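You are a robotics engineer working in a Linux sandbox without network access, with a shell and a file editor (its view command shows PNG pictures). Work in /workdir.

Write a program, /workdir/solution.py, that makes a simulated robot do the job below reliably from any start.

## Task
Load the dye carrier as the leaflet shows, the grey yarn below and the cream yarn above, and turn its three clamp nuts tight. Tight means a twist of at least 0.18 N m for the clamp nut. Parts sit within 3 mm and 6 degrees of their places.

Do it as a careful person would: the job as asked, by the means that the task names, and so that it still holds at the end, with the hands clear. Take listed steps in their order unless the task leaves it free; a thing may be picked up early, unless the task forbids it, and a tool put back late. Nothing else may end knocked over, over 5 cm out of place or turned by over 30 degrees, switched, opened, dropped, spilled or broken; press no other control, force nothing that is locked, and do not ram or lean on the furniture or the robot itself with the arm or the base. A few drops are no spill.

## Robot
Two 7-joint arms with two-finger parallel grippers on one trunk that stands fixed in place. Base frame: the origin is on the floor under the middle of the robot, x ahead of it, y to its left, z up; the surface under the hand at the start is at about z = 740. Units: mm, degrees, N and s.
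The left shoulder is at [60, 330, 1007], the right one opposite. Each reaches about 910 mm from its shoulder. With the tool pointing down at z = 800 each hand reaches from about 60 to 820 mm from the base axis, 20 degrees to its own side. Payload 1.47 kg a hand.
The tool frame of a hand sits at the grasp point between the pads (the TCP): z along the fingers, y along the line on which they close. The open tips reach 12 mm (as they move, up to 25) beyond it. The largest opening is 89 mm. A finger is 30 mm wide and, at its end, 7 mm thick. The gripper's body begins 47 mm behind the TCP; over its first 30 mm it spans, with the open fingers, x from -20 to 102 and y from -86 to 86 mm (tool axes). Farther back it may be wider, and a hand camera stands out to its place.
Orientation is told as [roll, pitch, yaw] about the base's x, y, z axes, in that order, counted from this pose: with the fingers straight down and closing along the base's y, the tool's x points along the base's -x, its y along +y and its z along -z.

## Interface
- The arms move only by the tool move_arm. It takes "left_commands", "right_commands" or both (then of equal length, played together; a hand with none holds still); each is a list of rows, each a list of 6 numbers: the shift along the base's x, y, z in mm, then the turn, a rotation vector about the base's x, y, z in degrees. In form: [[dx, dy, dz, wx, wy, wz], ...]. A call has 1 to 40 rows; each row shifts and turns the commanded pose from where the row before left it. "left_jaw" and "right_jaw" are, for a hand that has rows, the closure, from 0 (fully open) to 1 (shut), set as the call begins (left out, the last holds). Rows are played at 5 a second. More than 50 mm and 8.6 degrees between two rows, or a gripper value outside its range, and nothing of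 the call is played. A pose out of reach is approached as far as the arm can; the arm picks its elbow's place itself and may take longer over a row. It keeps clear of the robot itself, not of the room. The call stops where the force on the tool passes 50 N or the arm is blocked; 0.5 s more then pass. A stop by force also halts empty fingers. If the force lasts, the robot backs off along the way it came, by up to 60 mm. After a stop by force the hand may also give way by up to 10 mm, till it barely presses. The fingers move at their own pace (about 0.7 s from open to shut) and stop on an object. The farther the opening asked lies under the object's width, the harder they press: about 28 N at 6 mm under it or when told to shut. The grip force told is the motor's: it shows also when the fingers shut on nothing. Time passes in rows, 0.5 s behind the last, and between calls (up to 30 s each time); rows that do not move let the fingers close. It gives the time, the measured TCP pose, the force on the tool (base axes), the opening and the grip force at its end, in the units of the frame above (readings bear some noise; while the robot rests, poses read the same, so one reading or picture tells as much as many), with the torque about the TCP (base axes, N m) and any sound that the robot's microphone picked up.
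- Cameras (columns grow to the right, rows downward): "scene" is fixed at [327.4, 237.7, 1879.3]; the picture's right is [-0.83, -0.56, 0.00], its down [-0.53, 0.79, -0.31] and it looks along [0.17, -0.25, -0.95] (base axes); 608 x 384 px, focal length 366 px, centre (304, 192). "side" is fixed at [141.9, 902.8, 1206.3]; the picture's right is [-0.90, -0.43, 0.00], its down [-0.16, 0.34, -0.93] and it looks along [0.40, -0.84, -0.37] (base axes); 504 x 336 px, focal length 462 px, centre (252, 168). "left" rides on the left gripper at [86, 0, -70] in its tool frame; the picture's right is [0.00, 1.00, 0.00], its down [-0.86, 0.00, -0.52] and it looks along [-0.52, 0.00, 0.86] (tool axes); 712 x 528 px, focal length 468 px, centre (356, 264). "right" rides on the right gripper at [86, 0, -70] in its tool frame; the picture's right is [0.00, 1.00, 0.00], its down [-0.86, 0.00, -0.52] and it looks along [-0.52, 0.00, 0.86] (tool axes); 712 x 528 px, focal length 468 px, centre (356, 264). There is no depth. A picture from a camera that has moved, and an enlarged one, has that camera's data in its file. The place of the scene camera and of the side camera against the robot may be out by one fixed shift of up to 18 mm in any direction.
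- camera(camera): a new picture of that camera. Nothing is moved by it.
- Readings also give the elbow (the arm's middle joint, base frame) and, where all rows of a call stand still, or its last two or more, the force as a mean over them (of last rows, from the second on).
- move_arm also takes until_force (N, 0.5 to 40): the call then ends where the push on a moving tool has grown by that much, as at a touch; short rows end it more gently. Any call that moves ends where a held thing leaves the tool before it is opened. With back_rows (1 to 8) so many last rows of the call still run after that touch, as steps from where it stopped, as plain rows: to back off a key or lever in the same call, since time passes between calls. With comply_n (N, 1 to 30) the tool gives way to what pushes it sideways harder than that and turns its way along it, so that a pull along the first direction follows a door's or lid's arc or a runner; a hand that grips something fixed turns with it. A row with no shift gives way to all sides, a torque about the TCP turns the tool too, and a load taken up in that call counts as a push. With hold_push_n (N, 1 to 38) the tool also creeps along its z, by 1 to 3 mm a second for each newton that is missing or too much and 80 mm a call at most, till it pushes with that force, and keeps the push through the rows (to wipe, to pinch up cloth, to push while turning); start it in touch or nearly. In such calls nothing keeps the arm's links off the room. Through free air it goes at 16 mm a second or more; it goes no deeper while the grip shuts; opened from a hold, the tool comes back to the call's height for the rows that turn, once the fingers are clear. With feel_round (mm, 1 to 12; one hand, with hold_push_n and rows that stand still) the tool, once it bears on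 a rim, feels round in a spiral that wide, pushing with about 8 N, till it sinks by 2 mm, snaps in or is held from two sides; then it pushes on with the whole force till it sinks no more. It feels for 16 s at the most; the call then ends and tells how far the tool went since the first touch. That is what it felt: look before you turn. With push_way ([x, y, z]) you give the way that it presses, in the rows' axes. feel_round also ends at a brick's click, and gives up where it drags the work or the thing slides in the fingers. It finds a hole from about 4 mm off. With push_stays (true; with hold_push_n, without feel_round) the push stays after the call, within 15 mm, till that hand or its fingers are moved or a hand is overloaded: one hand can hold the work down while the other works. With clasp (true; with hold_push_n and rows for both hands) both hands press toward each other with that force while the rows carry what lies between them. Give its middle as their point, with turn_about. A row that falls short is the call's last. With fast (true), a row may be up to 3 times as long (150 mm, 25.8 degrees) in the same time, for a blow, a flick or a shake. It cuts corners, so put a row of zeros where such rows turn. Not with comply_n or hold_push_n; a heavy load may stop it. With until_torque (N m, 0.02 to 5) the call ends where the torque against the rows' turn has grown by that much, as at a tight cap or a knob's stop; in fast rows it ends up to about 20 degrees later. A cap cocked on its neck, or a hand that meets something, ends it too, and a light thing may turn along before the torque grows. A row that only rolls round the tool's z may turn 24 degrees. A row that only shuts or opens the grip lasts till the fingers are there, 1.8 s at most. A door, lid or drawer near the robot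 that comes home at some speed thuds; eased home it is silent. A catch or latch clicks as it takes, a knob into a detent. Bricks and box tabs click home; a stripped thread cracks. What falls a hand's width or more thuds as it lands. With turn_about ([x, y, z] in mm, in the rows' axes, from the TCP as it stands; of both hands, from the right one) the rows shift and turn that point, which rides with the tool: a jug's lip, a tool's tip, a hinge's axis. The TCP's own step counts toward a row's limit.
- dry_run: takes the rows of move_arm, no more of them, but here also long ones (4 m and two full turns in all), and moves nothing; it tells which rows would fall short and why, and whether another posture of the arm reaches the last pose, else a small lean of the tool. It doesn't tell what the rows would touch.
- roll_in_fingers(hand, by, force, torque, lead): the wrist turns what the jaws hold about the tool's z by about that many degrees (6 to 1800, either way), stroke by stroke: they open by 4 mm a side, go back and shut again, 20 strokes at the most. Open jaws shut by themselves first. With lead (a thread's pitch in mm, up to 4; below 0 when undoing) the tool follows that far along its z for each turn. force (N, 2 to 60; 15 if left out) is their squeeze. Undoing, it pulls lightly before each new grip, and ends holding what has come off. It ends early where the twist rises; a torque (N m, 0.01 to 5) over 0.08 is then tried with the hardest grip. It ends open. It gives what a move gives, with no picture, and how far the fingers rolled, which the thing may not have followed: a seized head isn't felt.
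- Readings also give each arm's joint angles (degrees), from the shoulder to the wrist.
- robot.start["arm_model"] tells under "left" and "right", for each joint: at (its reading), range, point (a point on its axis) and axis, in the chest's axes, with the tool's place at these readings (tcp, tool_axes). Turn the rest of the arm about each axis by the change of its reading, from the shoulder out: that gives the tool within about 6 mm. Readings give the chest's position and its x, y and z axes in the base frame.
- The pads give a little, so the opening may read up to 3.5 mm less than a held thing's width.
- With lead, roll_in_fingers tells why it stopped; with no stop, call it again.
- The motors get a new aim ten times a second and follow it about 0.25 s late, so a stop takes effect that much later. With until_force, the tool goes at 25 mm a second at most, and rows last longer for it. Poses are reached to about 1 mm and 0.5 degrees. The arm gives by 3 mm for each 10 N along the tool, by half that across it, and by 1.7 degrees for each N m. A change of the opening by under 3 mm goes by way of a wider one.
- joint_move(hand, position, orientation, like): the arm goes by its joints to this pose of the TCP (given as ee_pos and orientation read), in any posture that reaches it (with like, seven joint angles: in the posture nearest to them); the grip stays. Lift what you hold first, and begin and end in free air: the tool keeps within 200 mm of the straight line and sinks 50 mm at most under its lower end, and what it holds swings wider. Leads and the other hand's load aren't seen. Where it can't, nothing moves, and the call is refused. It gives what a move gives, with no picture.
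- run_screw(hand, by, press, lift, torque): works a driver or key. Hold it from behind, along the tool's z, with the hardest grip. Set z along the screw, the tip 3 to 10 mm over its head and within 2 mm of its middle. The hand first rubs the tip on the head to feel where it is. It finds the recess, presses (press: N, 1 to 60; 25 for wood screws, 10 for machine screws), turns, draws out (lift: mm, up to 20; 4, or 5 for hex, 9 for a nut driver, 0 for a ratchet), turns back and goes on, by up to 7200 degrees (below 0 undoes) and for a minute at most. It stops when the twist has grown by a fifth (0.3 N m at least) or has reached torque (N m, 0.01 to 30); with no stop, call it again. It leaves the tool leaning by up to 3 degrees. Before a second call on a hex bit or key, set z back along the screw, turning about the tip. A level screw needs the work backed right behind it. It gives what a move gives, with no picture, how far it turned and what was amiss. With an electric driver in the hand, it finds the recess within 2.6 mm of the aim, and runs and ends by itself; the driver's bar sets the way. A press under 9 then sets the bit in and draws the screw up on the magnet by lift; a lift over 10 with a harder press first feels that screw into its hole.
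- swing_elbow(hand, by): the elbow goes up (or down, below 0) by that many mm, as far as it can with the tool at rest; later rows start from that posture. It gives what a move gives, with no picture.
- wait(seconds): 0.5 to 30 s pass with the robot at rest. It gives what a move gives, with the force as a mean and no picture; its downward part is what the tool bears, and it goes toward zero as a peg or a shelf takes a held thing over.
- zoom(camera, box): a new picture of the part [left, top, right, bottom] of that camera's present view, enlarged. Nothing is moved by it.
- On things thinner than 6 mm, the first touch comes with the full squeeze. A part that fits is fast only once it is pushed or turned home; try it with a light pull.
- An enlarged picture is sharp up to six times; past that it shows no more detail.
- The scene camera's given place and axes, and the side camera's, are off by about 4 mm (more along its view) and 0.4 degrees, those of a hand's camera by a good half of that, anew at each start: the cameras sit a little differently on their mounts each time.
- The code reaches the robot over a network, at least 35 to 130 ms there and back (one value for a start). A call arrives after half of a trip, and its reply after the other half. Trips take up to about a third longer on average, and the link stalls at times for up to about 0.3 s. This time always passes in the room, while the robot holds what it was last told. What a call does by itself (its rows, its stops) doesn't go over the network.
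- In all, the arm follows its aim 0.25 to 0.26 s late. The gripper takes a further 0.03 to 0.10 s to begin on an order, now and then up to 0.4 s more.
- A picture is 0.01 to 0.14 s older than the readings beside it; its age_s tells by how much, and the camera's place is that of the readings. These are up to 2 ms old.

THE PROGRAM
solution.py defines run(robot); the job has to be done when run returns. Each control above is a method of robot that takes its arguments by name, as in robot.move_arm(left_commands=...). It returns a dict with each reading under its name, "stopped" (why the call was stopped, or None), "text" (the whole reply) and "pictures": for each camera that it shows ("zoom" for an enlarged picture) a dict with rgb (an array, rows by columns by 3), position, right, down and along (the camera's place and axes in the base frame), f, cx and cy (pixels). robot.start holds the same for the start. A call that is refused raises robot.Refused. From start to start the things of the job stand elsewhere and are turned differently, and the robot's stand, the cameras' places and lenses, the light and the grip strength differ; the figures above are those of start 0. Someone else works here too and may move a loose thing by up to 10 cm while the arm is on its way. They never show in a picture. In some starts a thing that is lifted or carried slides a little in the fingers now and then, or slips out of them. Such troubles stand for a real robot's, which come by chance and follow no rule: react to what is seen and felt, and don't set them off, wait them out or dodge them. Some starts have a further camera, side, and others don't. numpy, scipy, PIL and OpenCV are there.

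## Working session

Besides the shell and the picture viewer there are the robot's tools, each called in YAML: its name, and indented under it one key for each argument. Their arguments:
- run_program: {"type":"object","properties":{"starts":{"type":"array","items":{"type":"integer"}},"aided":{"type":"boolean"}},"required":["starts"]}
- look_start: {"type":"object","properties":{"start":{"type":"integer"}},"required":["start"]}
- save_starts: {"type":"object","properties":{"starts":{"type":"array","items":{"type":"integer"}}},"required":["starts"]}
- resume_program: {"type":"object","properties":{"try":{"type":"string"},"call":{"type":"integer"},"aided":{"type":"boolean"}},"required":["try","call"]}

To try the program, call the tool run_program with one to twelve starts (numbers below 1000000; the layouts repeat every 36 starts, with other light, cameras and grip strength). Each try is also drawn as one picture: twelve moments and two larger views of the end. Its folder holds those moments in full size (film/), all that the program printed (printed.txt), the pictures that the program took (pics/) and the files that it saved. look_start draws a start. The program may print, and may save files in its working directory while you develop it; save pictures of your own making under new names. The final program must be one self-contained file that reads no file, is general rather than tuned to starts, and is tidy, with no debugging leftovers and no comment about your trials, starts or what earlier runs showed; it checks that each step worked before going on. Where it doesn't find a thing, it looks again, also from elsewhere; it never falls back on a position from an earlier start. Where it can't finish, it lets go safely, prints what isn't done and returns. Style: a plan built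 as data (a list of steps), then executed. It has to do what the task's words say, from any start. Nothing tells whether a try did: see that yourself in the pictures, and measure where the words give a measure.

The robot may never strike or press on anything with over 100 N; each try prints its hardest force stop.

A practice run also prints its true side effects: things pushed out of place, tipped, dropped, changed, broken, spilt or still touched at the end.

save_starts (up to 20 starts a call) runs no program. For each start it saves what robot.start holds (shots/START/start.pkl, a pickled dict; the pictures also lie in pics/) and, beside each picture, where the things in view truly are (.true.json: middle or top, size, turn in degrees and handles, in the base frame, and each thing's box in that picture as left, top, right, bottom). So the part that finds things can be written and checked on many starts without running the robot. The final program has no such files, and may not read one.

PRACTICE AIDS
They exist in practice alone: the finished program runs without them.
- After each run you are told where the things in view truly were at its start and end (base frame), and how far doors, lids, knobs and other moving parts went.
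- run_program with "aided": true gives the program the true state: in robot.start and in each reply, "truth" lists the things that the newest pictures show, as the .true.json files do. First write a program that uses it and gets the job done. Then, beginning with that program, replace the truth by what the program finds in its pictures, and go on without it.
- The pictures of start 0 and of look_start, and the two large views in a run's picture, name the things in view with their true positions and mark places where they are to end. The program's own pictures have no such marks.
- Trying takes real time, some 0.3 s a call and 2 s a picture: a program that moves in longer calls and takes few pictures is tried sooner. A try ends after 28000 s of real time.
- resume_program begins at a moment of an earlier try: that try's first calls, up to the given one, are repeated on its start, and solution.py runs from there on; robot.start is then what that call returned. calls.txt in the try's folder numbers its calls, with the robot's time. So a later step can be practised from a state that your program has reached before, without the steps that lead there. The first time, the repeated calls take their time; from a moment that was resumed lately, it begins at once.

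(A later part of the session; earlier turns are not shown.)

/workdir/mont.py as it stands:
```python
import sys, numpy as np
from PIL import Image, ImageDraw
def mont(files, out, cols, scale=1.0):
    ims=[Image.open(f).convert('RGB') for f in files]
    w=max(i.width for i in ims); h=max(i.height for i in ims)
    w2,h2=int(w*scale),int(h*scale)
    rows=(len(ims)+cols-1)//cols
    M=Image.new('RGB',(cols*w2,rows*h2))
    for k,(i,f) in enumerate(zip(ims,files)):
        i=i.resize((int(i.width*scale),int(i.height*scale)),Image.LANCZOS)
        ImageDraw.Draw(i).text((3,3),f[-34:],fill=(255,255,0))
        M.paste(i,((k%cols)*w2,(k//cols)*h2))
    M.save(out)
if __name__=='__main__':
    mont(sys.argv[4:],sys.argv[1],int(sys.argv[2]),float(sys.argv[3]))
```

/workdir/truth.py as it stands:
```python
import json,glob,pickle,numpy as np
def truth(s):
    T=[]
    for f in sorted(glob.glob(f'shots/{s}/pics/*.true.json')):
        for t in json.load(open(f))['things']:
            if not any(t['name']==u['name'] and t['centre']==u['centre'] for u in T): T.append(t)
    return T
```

View /workdir/v/a.png

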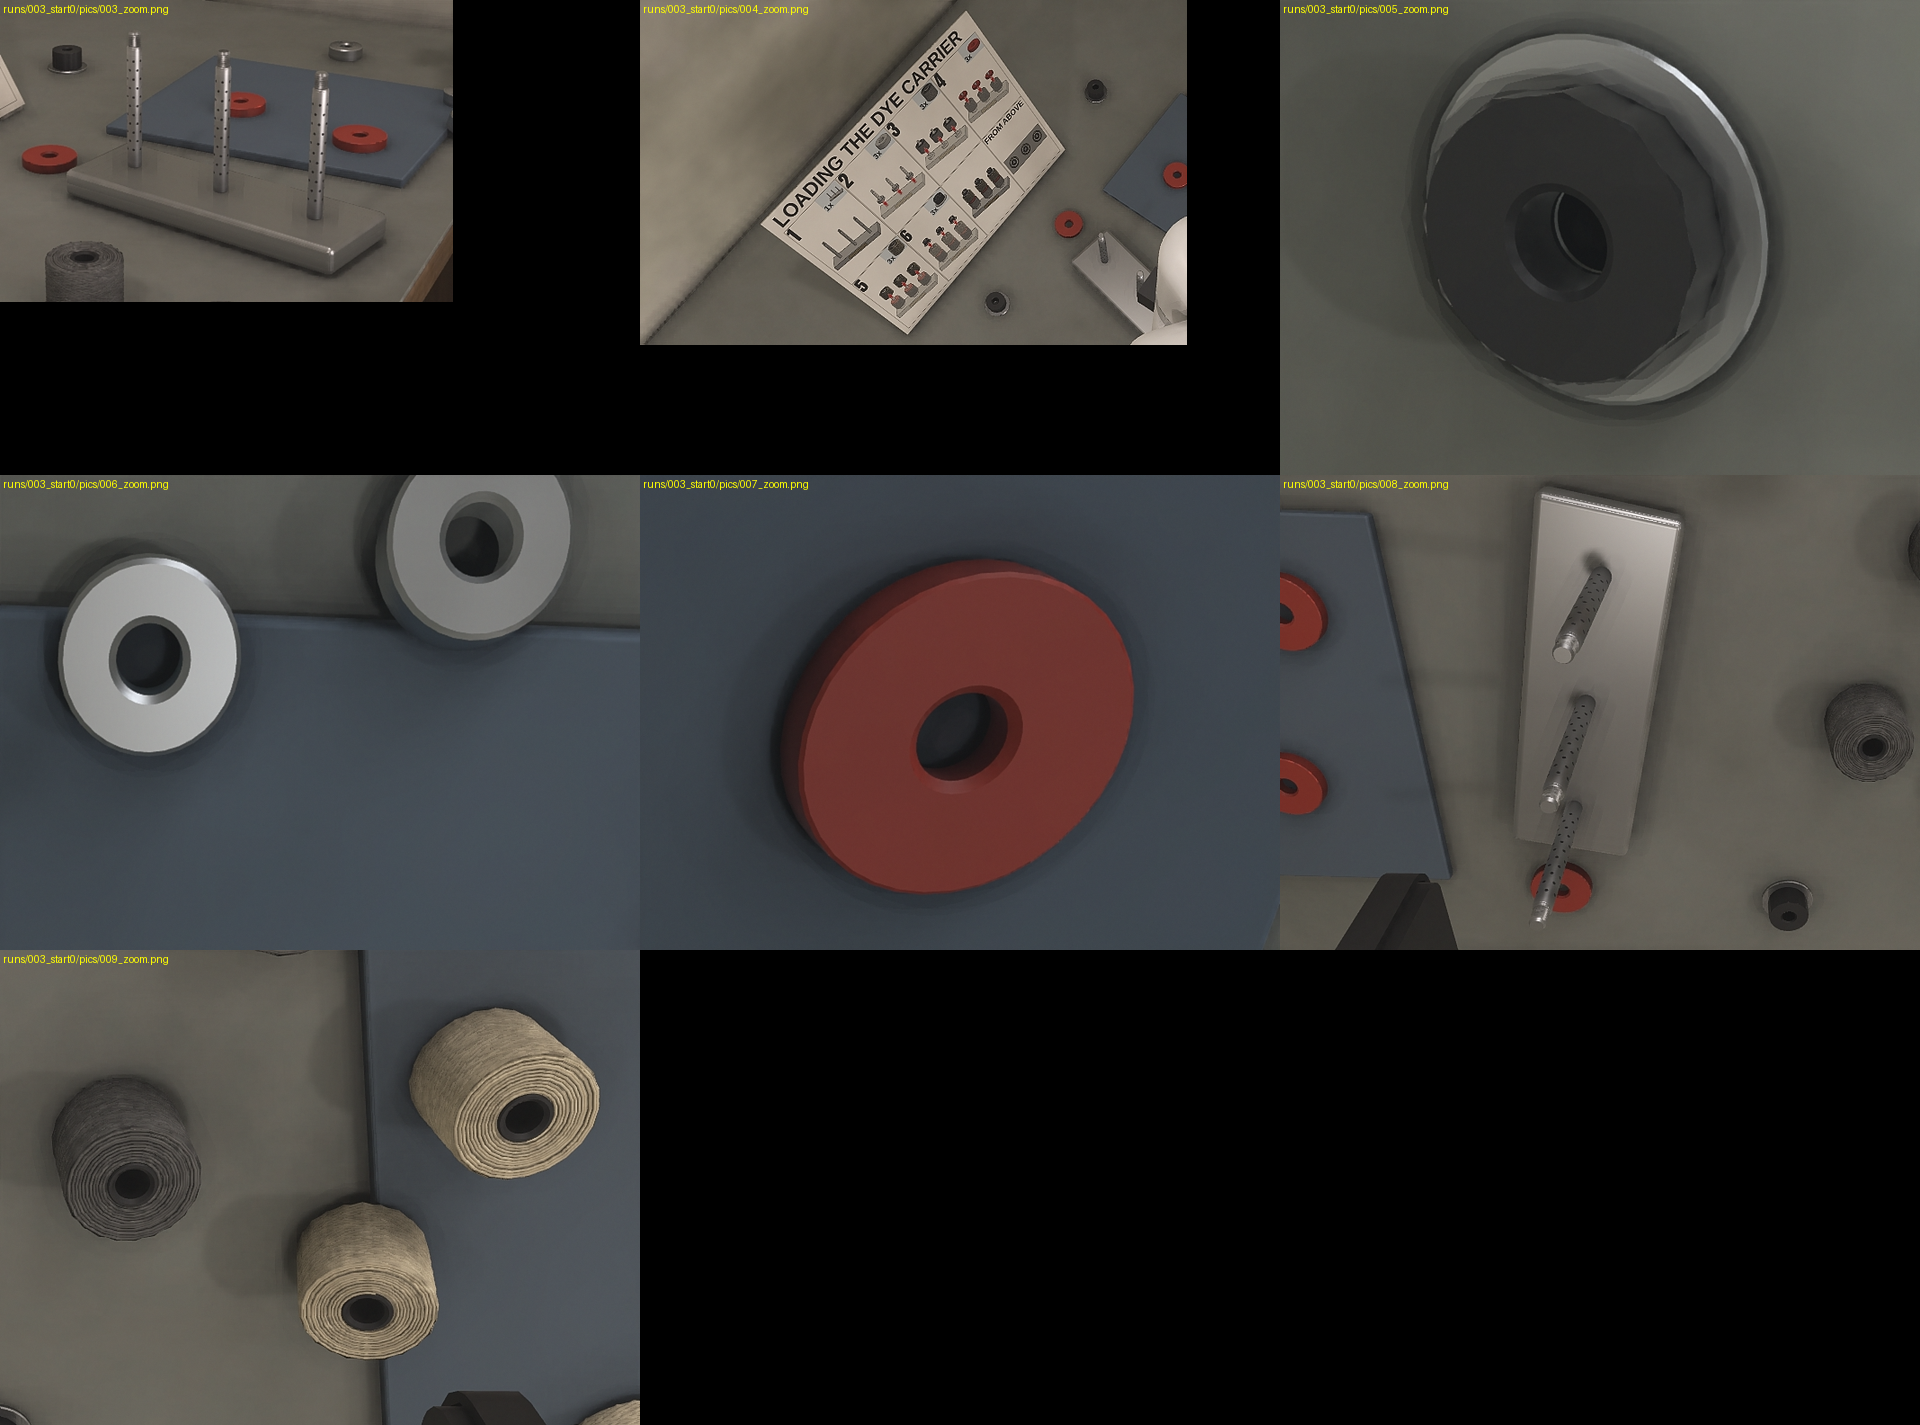

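```bash
cd /workdir; cat > solution.py <<'E'
import numpy as np
def run(robot):
    for box in ([140,5,250,75],[250,5,360,75],[155,70,265,140],[250,60,360,130]):
        r=robot.zoom(camera='scene',box=box)
    r=robot.camera(camera='side')
E
```

```text
(no output)
```

run_program:
  starts: [4]

```text
start 4: the program ran to its end; ended at 1 s after 5 calls; force stops 0; side effects: none; picture: runs/004_start4/film.png
truly, at the start (base frame, mm): dye carrier middle [515.0, -10.0, 809.0], turned -90.0 degrees; grey yarn package middle [614.0, 137.0, 761.0], turned -30.0 degrees; grey yarn package middle [413.0, 117.0, 761.0], turned -22.0 degrees; grey yarn package middle [506.0, 294.0, 770.0], turned -76.0 degrees; cream yarn package middle [626.0, 327.0, 770.0], turned 144.0 degrees; cream yarn package middle [637.0, 439.0, 766.0], turned -124.0 degrees; cream yarn package middle [373.0, -7.0, 761.0], turned 7.0 degrees; steel seat middle [320.0, -88.0, 746.0], turned -153.0 degrees; red spacer middle [403.0, -99.0, 744.0], turned -104.0 degrees; steel seat middle [640.0, -121.0, 746.0], turned 95.0 degrees; red spacer middle [623.0, -200.0, 751.0], turned 13.0 degrees; steel seat middle [490.0, -178.0, 746.0], turned 32.0 degrees; red spacer middle [377.0, -207.0, 753.0], turned -165.0 degrees; clamp nut middle [626.0, -501.0, 750.0], turned -132.0 degrees; clamp nut middle [330.0, -386.0, 750.0], turned 121.0 degrees; clamp nut middle [673.0, -295.0, 750.0], turned 175.0 degrees
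truly, at the end (base frame, mm): dye carrier middle [515.0, -10.0, 809.0], turned -90.0 degrees; grey yarn package middle [614.0, 137.0, 761.0], turned -30.0 degrees; grey yarn package middle [413.0, 117.0, 761.0], turned -22.0 degrees; grey yarn package middle [506.0, 294.0, 770.0], turned -76.0 degrees; cream yarn package middle [626.0, 327.0, 770.0], turned 144.0 degrees; cream yarn package middle [637.0, 439.0, 766.0], turned -124.0 degrees; cream yarn package middle [373.0, -7.0, 761.0], turned 7.0 degrees; steel seat middle [320.0, -88.0, 746.0], turned -153.0 degrees; red spacer middle [403.0, -99.0, 744.0], turned -104.0 degrees; steel seat middle [640.0, -121.0, 746.0], turned 95.0 degrees; red spacer middle [623.0, -200.0, 751.0], turned 13.0 degrees; steel seat middle [490.0, -178.0, 746.0], turned 32.0 degrees; red spacer middle [377.0, -207.0, 753.0], turned -165.0 degrees; clamp nut middle [626.0, -501.0, 750.0], turned -132.0 degrees; clamp nut middle [330.0, -386.0, 750.0], turned 121.0 degrees; clamp nut middle [673.0, -295.0, 750.0], turned 175.0 degrees
```

```bash
cd /workdir; python3 mont.py v/a.png 2 1.5 $(ls -d runs/*_start4 | tail -1)/pics/*zoom*.png
```

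```text
(no output)
```

View /workdir/v/a.png

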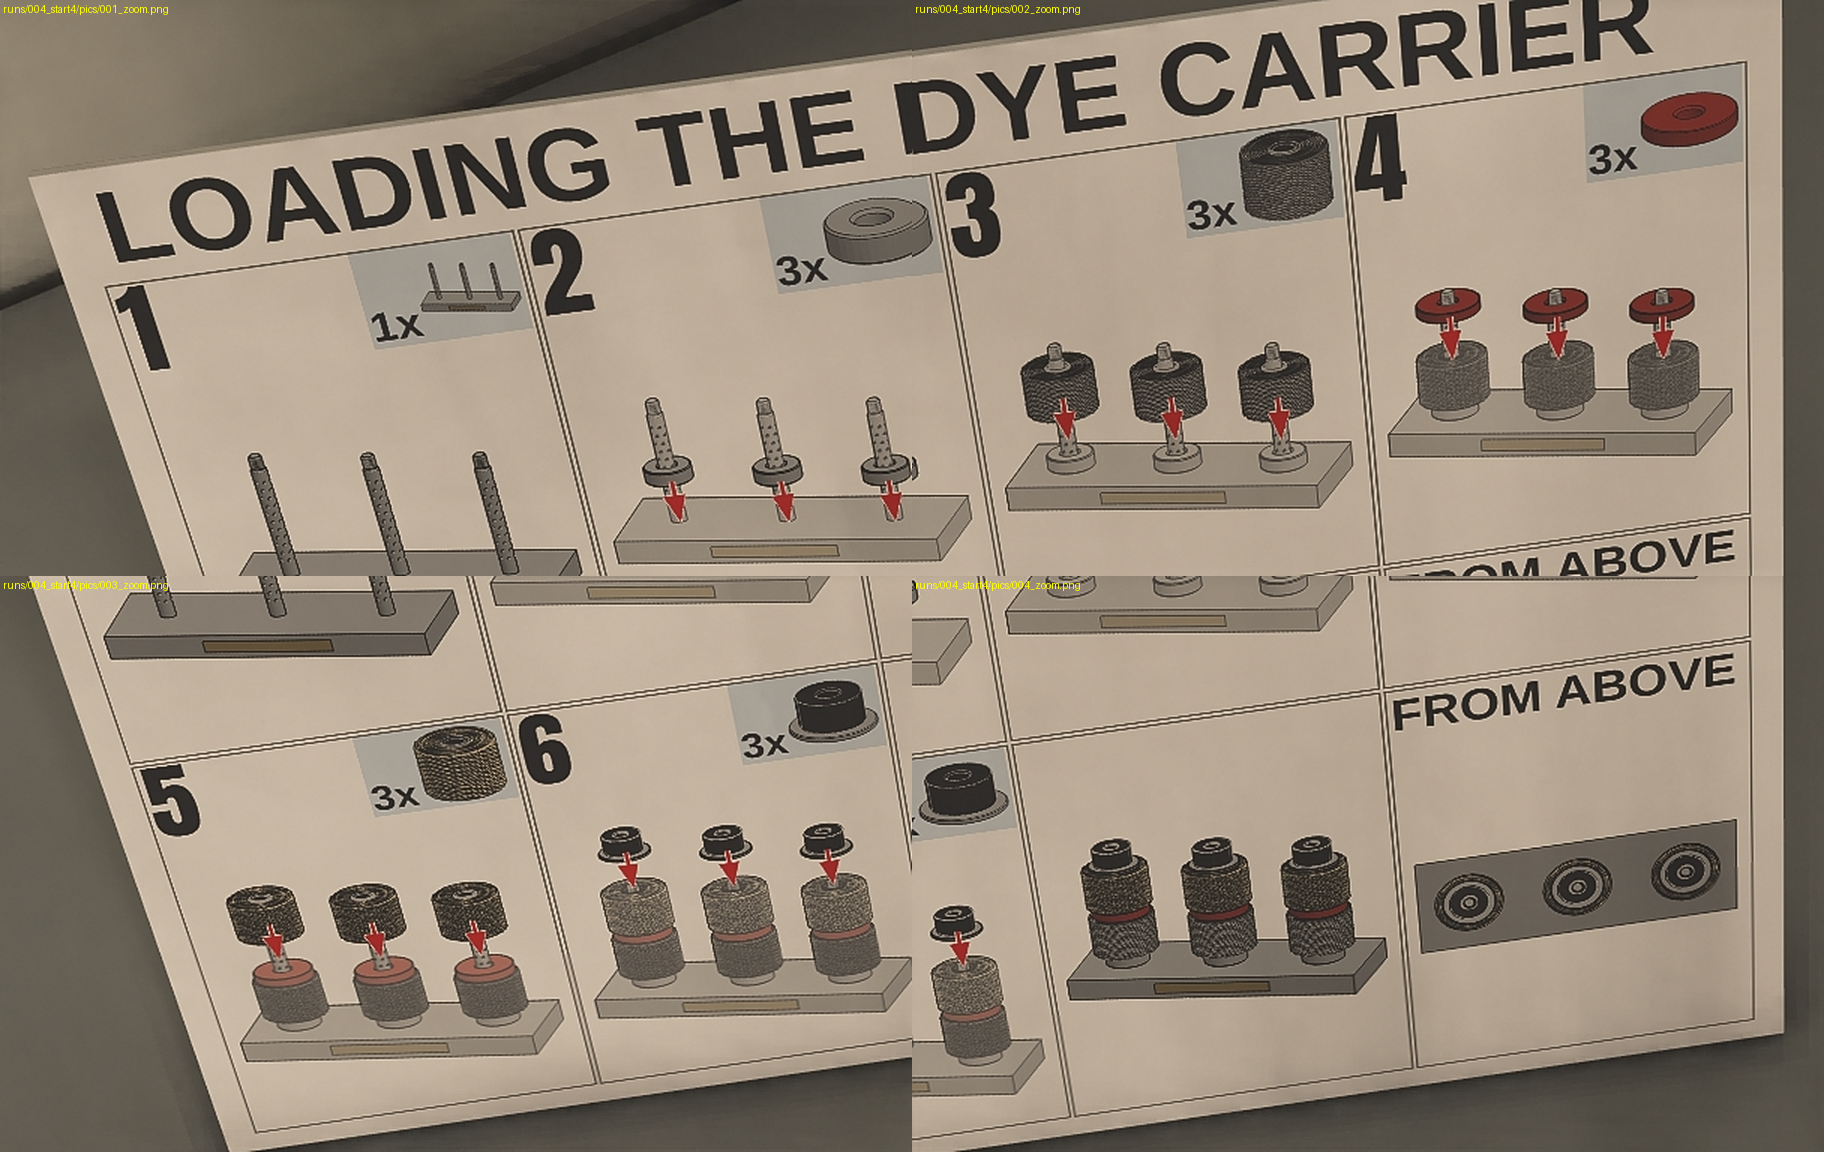

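```bash
cd /workdir; python3 - <<'E'
from truth import *
S={'L':np.array([60,330]),'R':np.array([60,-330])}
for s in range(36):
    T=truth(s)
    c=[t for t in T if t['name']=='dye carrier'][0]
    u=np.array([np.cos(np.radians(c['yaw'])),np.sin(np.radians(c['yaw']))])
    sp=[np.array(c['centre'][:2])+k*80*u for k in(-1,0,1)]
    far=[]
    for t in T:
        if t is c: continue
        d={h:int(np.linalg.norm(np.array(t['centre'][:2])-p)) for h,p in S.items()}
        if min(d.values())>690: far.append((t['name'][:3],min(d.values()),[int(a) for a in t['centre'][:2]],t['tilt']))
    print(s,'L',[int(np.linalg.norm(p-S['L'])) for p in sp],'R',[int(np.linalg.norm(p-S['R'])) for p in sp],far)
E
python3 mont.py v/a.png 4 0.75 shots/{12..35}/pics/000_scene.png
```

```text
0 L [513, 583, 655] R [486, 539, 598] [('cla', 742, [802, -320], 0)]
1 L [636, 667, 706] R [710, 663, 623] [('gre', 751, [753, 40], 0), ('gre', 717, [757, 161], 0), ('cla', 791, [847, -416], 0), ('cla', 758, [778, -87], 0)]
2 L [509, 546, 592] R [746, 701, 664] [('ste', 700, [743, -176], 23), ('red', 753, [769, -74], 0), ('ste', 844, [894, -196], 0), ('cla', 730, [733, 45], 0)]
3 L [603, 523, 444] R [607, 589, 581] [('cre', 691, [750, 288], 0)]
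4 L [524, 568, 619] R [605, 556, 514] []
5 L [587, 645, 706] R [563, 637, 713] []
6 L [665, 597, 531] R [653, 586, 522] [('cre', 758, [818, 297], 0), ('cre', 746, [757, 64], 0), ('red', 712, [771, -292], 0), ('red', 759, [817, -391], 0), ('cla', 697, [718, -99], 0)]
7 L [604, 664, 728] R [773, 763, 762] [('gre', 785, [836, 452], 0), ('cla', 760, [819, -283], 0)]
8 L [553, 486, 424] R [711, 644, 579] [('cre', 699, [753, 425], 0), ('ste', 736, [796, -350], 0), ('cla', 757, [814, -254], 0)]
9 L [565, 597, 638] R [591, 671, 751] [('cre', 749, [809, 329], 0)]
10 L [608, 581, 564] R [601, 658, 719] [('cre', 723, [764, 497], 11), ('red', 754, [810, -252], 0), ('ste', 729, [713, -4], 0), ('cla', 778, [777, 26], 0)]
11 L [497, 420, 343] R [682, 637, 599] []
12 L [488, 529, 578] R [628, 575, 528] []
13 L [618, 697, 775] R [605, 627, 658] [('red', 736, [792, -415], 0)]
14 L [588, 649, 714] R [586, 562, 549] []
15 L [523, 563, 611] R [673, 626, 586] [('cre', 692, [752, 336], 0), ('cla', 755, [763, 54], 0), ('cla', 792, [833, -154], 0)]
16 L [462, 529, 600] R [634, 699, 767] [('cla', 730, [736, 53], 0)]
17 L [556, 572, 598] R [764, 705, 650] [('ste', 718, [755, -146], 0), ('red', 723, [707, 7], 0)]
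18 L [562, 640, 718] R [733, 792, 854] [('gre', 747, [794, 471], 0), ('ste', 766, [818, -214], 0), ('cla', 760, [769, 55], 0)]
19 L [580, 512, 449] R [568, 588, 617] []
20 L [538, 551, 575] R [769, 707, 649] [('red', 707, [727, -94], 0)]
21 L [550, 577, 614] R [765, 715, 671] []
22 L [536, 577, 624] R [732, 690, 656] [('gre', 744, [804, 347], 0), ('red', 783, [842, -279], 0), ('red', 738, [754, -78], 0), ('cla', 726, [742, 81], 0), ('cla', 703, [750, -193], 0)]
23 L [634, 658, 690] R [750, 699, 653] [('gre', 695, [712, 572], 0), ('ste', 709, [759, -211], 0)]
24 L [537, 617, 696] R [663, 707, 758] [('gre', 780, [840, 367], 0), ('cre', 779, [828, 199], 0), ('ste', 825, [827, -25], 0), ('red', 732, [737, -51], 0), ('ste', 703, [749, -188], 0)]
25 L [551, 577, 612] R [743, 690, 642] [('gre', 710, [745, 519], 0), ('cre', 740, [781, 163], 0), ('ste', 824, [817, 3], 0), ('ste', 759, [800, -161], 17), ('cla', 712, [771, -285], 0)]
26 L [615, 540, 467] R [605, 552, 507] [('cre', 695, [706, 72], 0), ('ste', 774, [834, -352], 0)]
27 L [589, 558, 538] R [618, 672, 731] [('gre', 698, [758, 341], 0), ('ste', 718, [722, -51], 0), ('red', 760, [819, -275], 0), ('cla', 696, [756, -362], 0)]
28 L [554, 632, 711] R [752, 810, 872] [('cre', 770, [825, 418], 14), ('red', 780, [786, 43], 0), ('cla', 841, [891, -195], 0)]
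29 L [649, 684, 726] R [715, 673, 638] [('cre', 768, [787, 81], 0), ('ste', 705, [754, -203], 24), ('red', 810, [853, -161], 0), ('red', 708, [761, -436], 0), ('cla', 773, [766, -14], 0)]
30 L [700, 636, 575] R [634, 562, 493] []
31 L [593, 626, 667] R [714, 667, 626] [('cre', 695, [734, 159], 0), ('ste', 708, [758, -210], 0), ('red', 729, [731, -44], 0), ('cla', 742, [802, -306], 0)]
32 L [541, 594, 652] R [566, 524, 491] []
33 L [758, 682, 606] R [789, 724, 663] [('gre', 742, [795, 228], 17), ('cre', 748, [766, -82], 0), ('cla', 696, [724, -540], 0), ('cla', 759, [799, -156], 0)]
34 L [679, 665, 660] R [622, 683, 747] [('red', 719, [771, -438], 0), ('red', 741, [800, -291], 0)]
35 L [630, 669, 715] R [681, 640, 606] [('cre', 744, [796, 220], 0), ('cre', 699, [722, 103], 0), ('ste', 743, [789, -185], 0), ('cla', 714, [735, -96], 0)]
```

View /workdir/v/a.png

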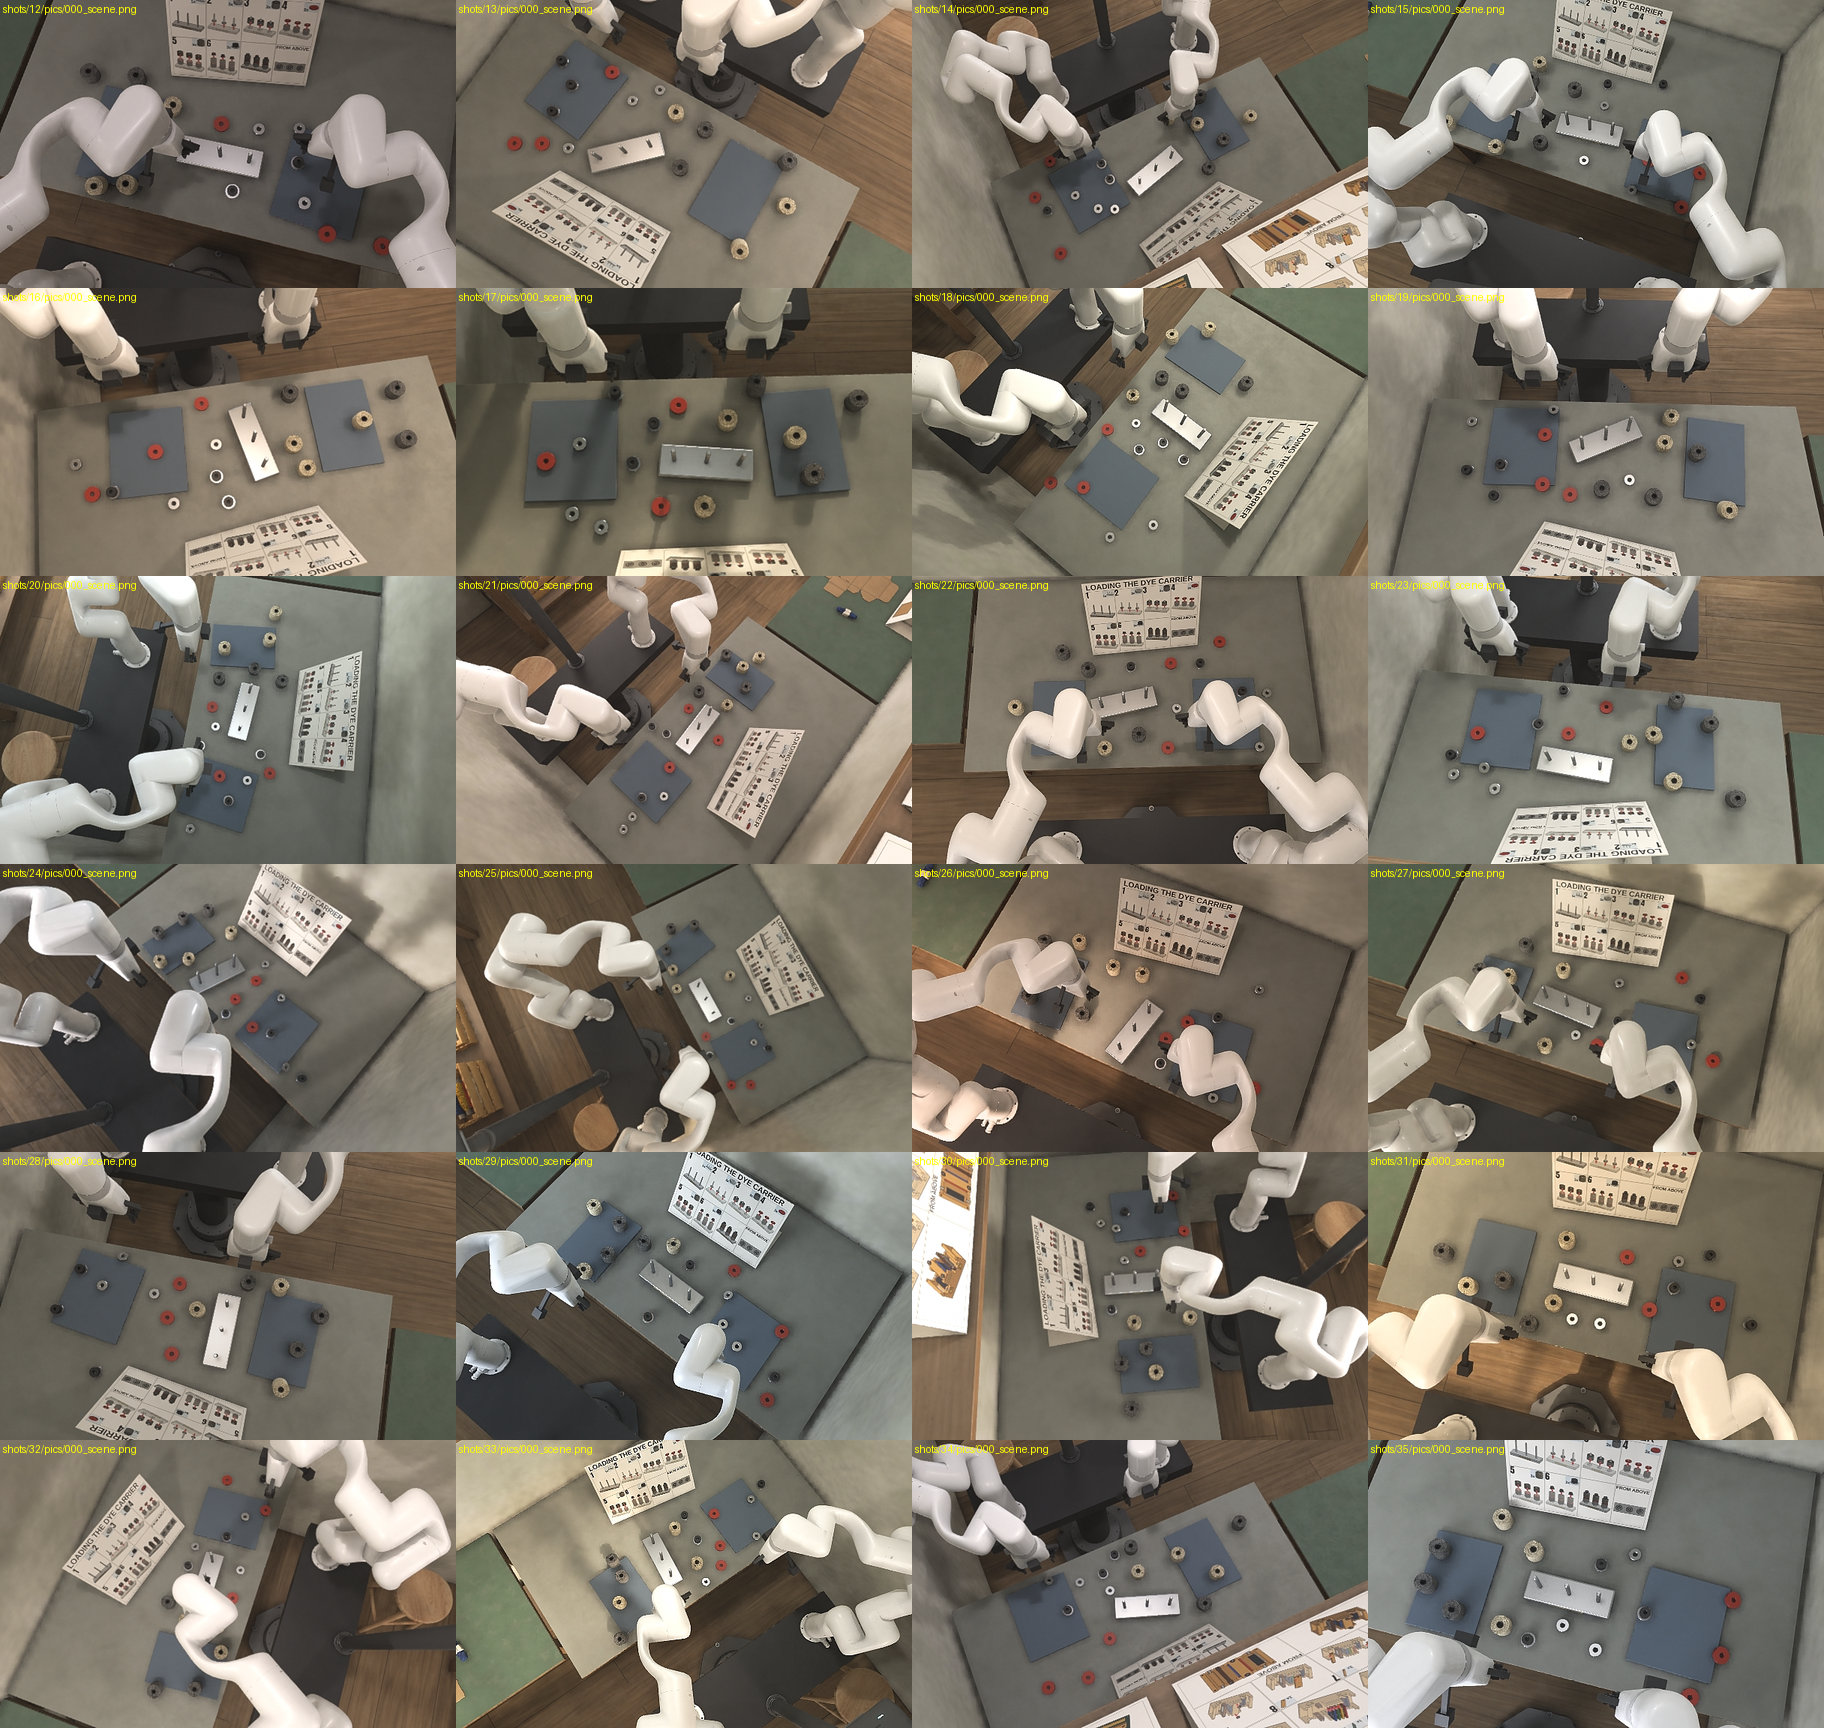

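```bash
cd /workdir; cat > base0.py <<'E'
import numpy as np, pickle, json
from scipy.spatial.transform import Rotation as Rot
np.set_printoptions(precision=2,suppress=True,linewidth=160)
R0=np.diag([-1.,1,-1])
def ori(yaw,pitch=0,roll=0): return Rot.from_euler('xyz',[roll,pitch,yaw],degrees=True).as_matrix()@R0
class H:
    def __init__(s,robot,side): s.r=robot; s.s=side; s.last=robot.start
    @property
    def p(s): return np.array(s.last[s.s+'_ee_pos'])
    @property
    def R(s):
        o=s.last[s.s+'_orientation']; return ori(o[2],o[1],o[0])
    def rows(s,p,R,step=45,ang=8):
        d=np.array(p)-s.p; w=Rot.from_matrix(R@s.R.T).as_rotvec(degrees=True)
        n=int(max(1,np.ceil(np.linalg.norm(d)/step),np.ceil(np.linalg.norm(w)/ang)))
        return [list(np.r_[d,w]/n)]*n
    def cmd(s,rows,jaw=None,**k):
        k[s.s+'_commands']=[[float(a) for a in r] for r in rows]
        if jaw is not None: k[s.s+'_jaw']=jaw
        s.last=s.r.move_arm(**k); return s.last
    def go(s,p,R=None,jaw=None,step=45,**k):
        R=s.R if R is None else R
        r=s.cmd(s.rows(p,R,step),jaw,**k)
        print('go',s.s,np.array(p,float),'err',s.p-p,Rot.from_matrix(s.R@R.T).as_rotvec(degrees=True),r['stopped'],'F',r[s.s+'_ft_force'],r[s.s+'_torque'],'gap',r[s.s+'_finger_gap'],r[s.s+'_gripper_force'],'J',r[s.s+'_joint angles'],'t',r['time_s'],list(r['pictures']))
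        return r
    def jaw(s,j):
        r=s.cmd([[0]*6],j); print('jaw',j,r[s.s+'_finger_gap'],r[s.s+'_gripper_force'],r[s.s+'_ft_force'],s.p); return r
E
cat base0.py - > solution.py <<'E'
def run(robot):
    L=H(robot,'left'); Rr=H(robot,'right')
    print(robot.start['truth'][:1])
    r=L.go([400,400,1050],ori(0)); print(r['text'])
    L.go([400,400,1050],ori(0))
    for i in range(3): r=L.cmd([[0]*6]); print(L.p,r['left_orientation'])
    for i in range(3): r=L.cmd([[0.3,0,0,0,0,0]]); print(L.p,r['left_orientation'])
    r=robot.camera(camera='left'); print(r['text'],list(r.keys()))
    for z in (765,900,935):
        p=np.array([60+850,330,z]); 
        r=robot.dry_run(left_commands=[list(np.r_[np.array([60+680,330,z])-L.p,0,0,0])]+[[5,0,0,0,0,0]]*16); print(z,r['text'],[ (k,v) for k,v in r.items() if k!='text'])
    L.go([400,400,1050],ori(90))
    # touch the table with different openings
    Rr.go([420,-250,1050],ori(0))
    Rr.go([650,-450,900],ori(0))
    for j in (0,0.2,0.3,0.4,0.5,0.6,0.7,1.0):
        Rr.go([720,-450,775],ori(0),jaw=j)
        Rr.jaw(j)
        robot.camera(camera='right')
        Rr.cmd([[0,0,-1,0,0,0]]*30,until_force=3)
        print('touch',j,Rr.p,Rr.last['right_ft_force'],Rr.last['right_finger_gap'],Rr.last['stopped'])
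    print(Rr.last['text'])
    Rr.go([720,-450,900],ori(0),jaw=0)
    Rr.go([420,-400,1050],ori(0),jaw=0)
    # look at the carrier
    c=np.array([515,-10,0.])
    for yaw,z in ((0,930),(60,930),(120,930),(180,930),(180,1000),(90,1000),(0,1000)):
        L.go(c+[0,0,z],ori(yaw))
        r=robot.camera(camera='left'); pc=r['pictures']['left']
        print(L.R.T@(pc['position']-L.p),L.R.T@pc['along'])
        P=c+[0,0,878]-pc['position']
        u=pc['cx']+pc['f']*(P@pc['right'])/(P@pc['along']); v=pc['cy']+pc['f']*(P@pc['down'])/(P@pc['along'])
        robot.zoom(camera='left',box=[int(u-80),int(v-80),int(u+80),int(v+40)])
E
```

```text
(no output)
```

run_program:
  starts: [4]
  aided: true

```text
start 4: the program ran to its end; ended at 87 s after 70 calls; force stops 0; side effects: none; picture: runs/005_start4/film.png
truly, at the start (base frame, mm): dye carrier middle [515.0, -10.0, 809.0], turned -90.0 degrees; grey yarn package middle [614.0, 137.0, 761.0], turned -30.0 degrees; grey yarn package middle [413.0, 117.0, 761.0], turned -22.0 degrees; grey yarn package middle [506.0, 294.0, 770.0], turned -76.0 degrees; cream yarn package middle [626.0, 327.0, 770.0], turned 144.0 degrees; cream yarn package middle [637.0, 439.0, 766.0], turned -124.0 degrees; cream yarn package middle [373.0, -7.0, 761.0], turned 7.0 degrees; steel seat middle [320.0, -88.0, 746.0], turned -153.0 degrees; red spacer middle [403.0, -99.0, 744.0], turned -104.0 degrees; steel seat middle [640.0, -121.0, 746.0], turned 95.0 degrees; red spacer middle [623.0, -200.0, 751.0], turned 13.0 degrees; steel seat middle [490.0, -178.0, 746.0], turned 32.0 degrees; red spacer middle [377.0, -207.0, 753.0], turned -165.0 degrees; clamp nut middle [626.0, -501.0, 750.0], turned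 -132.0 degrees; clamp nut middle [330.0, -386.0, 750.0], turned 121.0 degrees; clamp nut middle [673.0, -295.0, 750.0], turned 175.0 degrees
truly, at the end (base frame, mm): dye carrier middle [515.0, -10.0, 809.0], turned -90.0 degrees; grey yarn package middle [614.0, 137.0, 761.0], turned -30.0 degrees; grey yarn package middle [413.0, 117.0, 761.0], turned -22.0 degrees; grey yarn package middle [506.0, 294.0, 770.0], turned -76.0 degrees; cream yarn package middle [626.0, 327.0, 770.0], turned 144.0 degrees; cream yarn package middle [637.0, 439.0, 766.0], turned -124.0 degrees; cream yarn package middle [373.0, -7.0, 761.0], turned 7.0 degrees; steel seat middle [320.0, -88.0, 746.0], turned -153.0 degrees; red spacer middle [403.0, -99.0, 744.0], turned -104.0 degrees; steel seat middle [640.0, -121.0, 746.0], turned 95.0 degrees; red spacer middle [623.0, -200.0, 751.0], turned 13.0 degrees; steel seat middle [490.0, -178.0, 746.0], turned 32.0 degrees; red spacer middle [377.0, -207.0, 753.0], turned -165.0 degrees; clamp nut middle [626.0, -501.0, 750.0], turned -132.0 degrees; clamp nut middle [330.0, -386.0, 750.0], turned 121.0 degrees; clamp nut middle [673.0, -295.0, 750.0], turned 175.0 degrees
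764.5]
right_orientation: [0.0, 0.1, 0.0]
right_ft_force: [-0.9, 0.5, 0.4]
right_torque: [0.03, -0.01, 0.02]
right_finger_gap: 0.0
right_gripper_force: 22.8
right_joint angles: [139.5, -68.5, -124.8, 66.7, -54.4, 70.0, -167.1]
right_elbow: [306.8, -479.0, 1086.6]
right joints allow a turn about the tool's z of: [360.0, -10.0]
chest position: [-0.0, -0.0, 1007.0]
chest axes: [[1.0, 0.0, 0.0], [0.0, 1.0, 0.0], [0.0, 0.0, 1.0]]
stopped in row 15 (right hand): the force on the tool changed by as much as was asked; the commanded pose now lies on the row's line, as far along as the tool got
go right [ 720. -450.  900.] err [-1.8  1.6 -0.5] [-0.  -0.3 -0.3] None F [-0.3, -0.3, 0.7] [-0.01, 0.0, -0.02] gap 88.7 0.0 J [139.4, -59.6, -117.9, 61.1, -50.2, 83.5, -169.1] t 66.5 []
go right [ 420. -400. 1050.] err [ 0.5 -2.2 -0.1] [-0.2 -0.1  0.1] None F [0.8, -0.2, 0.6] [0.0, 0.02, 0.03] gap 88.7 0.0 J [63.5, -45.3, -52.3, 122.4, -34.5, 89.4, -158.6] t 68.9 []
go left [515. -10. 930.] err [0.6 2.2 0.3] [ 0.2  0.1 -0.4] None F [0.1, -0.1, 0.2] [0.04, 0.0, 0.01] gap 89.1 0.1 J [44.7, 20.6, -9.5, 96.5, 3.6, 63.3, -146.2] t 71.9 []
[ 85.92   0.24 -69.15] [-0.52  0.    0.86]
go left [515. -10. 930.] err [-0.6 -2.2  0. ] [-0.1  -0.17  0.4 ] None F [-0.1, 0.3, 0.2] [0.01, 0.02, 0.0] gap 89.1 0.1 J [52.5, 21.4, -18.3, 96.4, 7.4, 63.2, -87.4] t 74.4 []
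[ 85.35   0.38 -70.2 ] [-0.52  0.    0.86]
go left [515. -10. 930.] err [0.6 0.9 0.8] [-0.17 -0.1  -0.  ] None F [-0.4, -0.6, 0.2] [-0.03, -0.02, 0.01] gap 89.1 0.1 J [60.4, 22.5, -28.0, 96.5, 11.6, 63.7, -31.0] t 76.8 []
[ 85.69  -0.2  -69.8 ] [-0.52  0.    0.85]
go left [515. -10. 930.] err [-0.5 -0.5 -0.7] [ 0.1  0.5 -0.2] None F [0.6, 0.5, 0.4] [-0.01, 0.02, 0.0] gap 89.1 0.0 J [67.9, 25.1, -37.5, 95.6, 16.7, 65.4, 25.7] t 79.4 []
[ 85.79  -0.02 -70.15] [-0.52 -0.    0.85]
go left [ 515.  -10. 1000.] err [ 1.  -0.9  0.3] [-0.2 -0.   0.2] None F [1.3, -0.2, 0.0] [0.01, 0.04, 0.01] gap 89.1 0.0 J [67.1, 22.2, -37.8, 87.5, 14.0, 75.0, 27.9] t 80.6 []
[ 85.8    0.45 -71.2 ] [-0.52 -0.    0.86]
go left [ 515.  -10. 1000.] err [-0.2  1.   0.3] [-0.4  0.1 -0.2] None F [-0.7, -1.1, 0.2] [0.04, 0.01, 0.02] gap 89.1 0.1 J [57.1, 19.4, -24.8, 88.5, 8.7, 73.8, -59.2] t 83.9 []
[ 85.29   0.23 -70.11] [-0.52  0.    0.86]
go left [ 515.  -10. 1000.] err [-0.7  0.   0.4] [ 0.1 -0.1  0.1] None F [0.0, -0.1, -0.4] [0.0, 0.01, 0.04] gap 89.1 0.0 J [48.5, 18.5, -14.1, 88.3, 4.5, 73.7, -146.0] t 87.2 []
[ 85.38   0.37 -69.75] [-0.52  0.    0.86]
```

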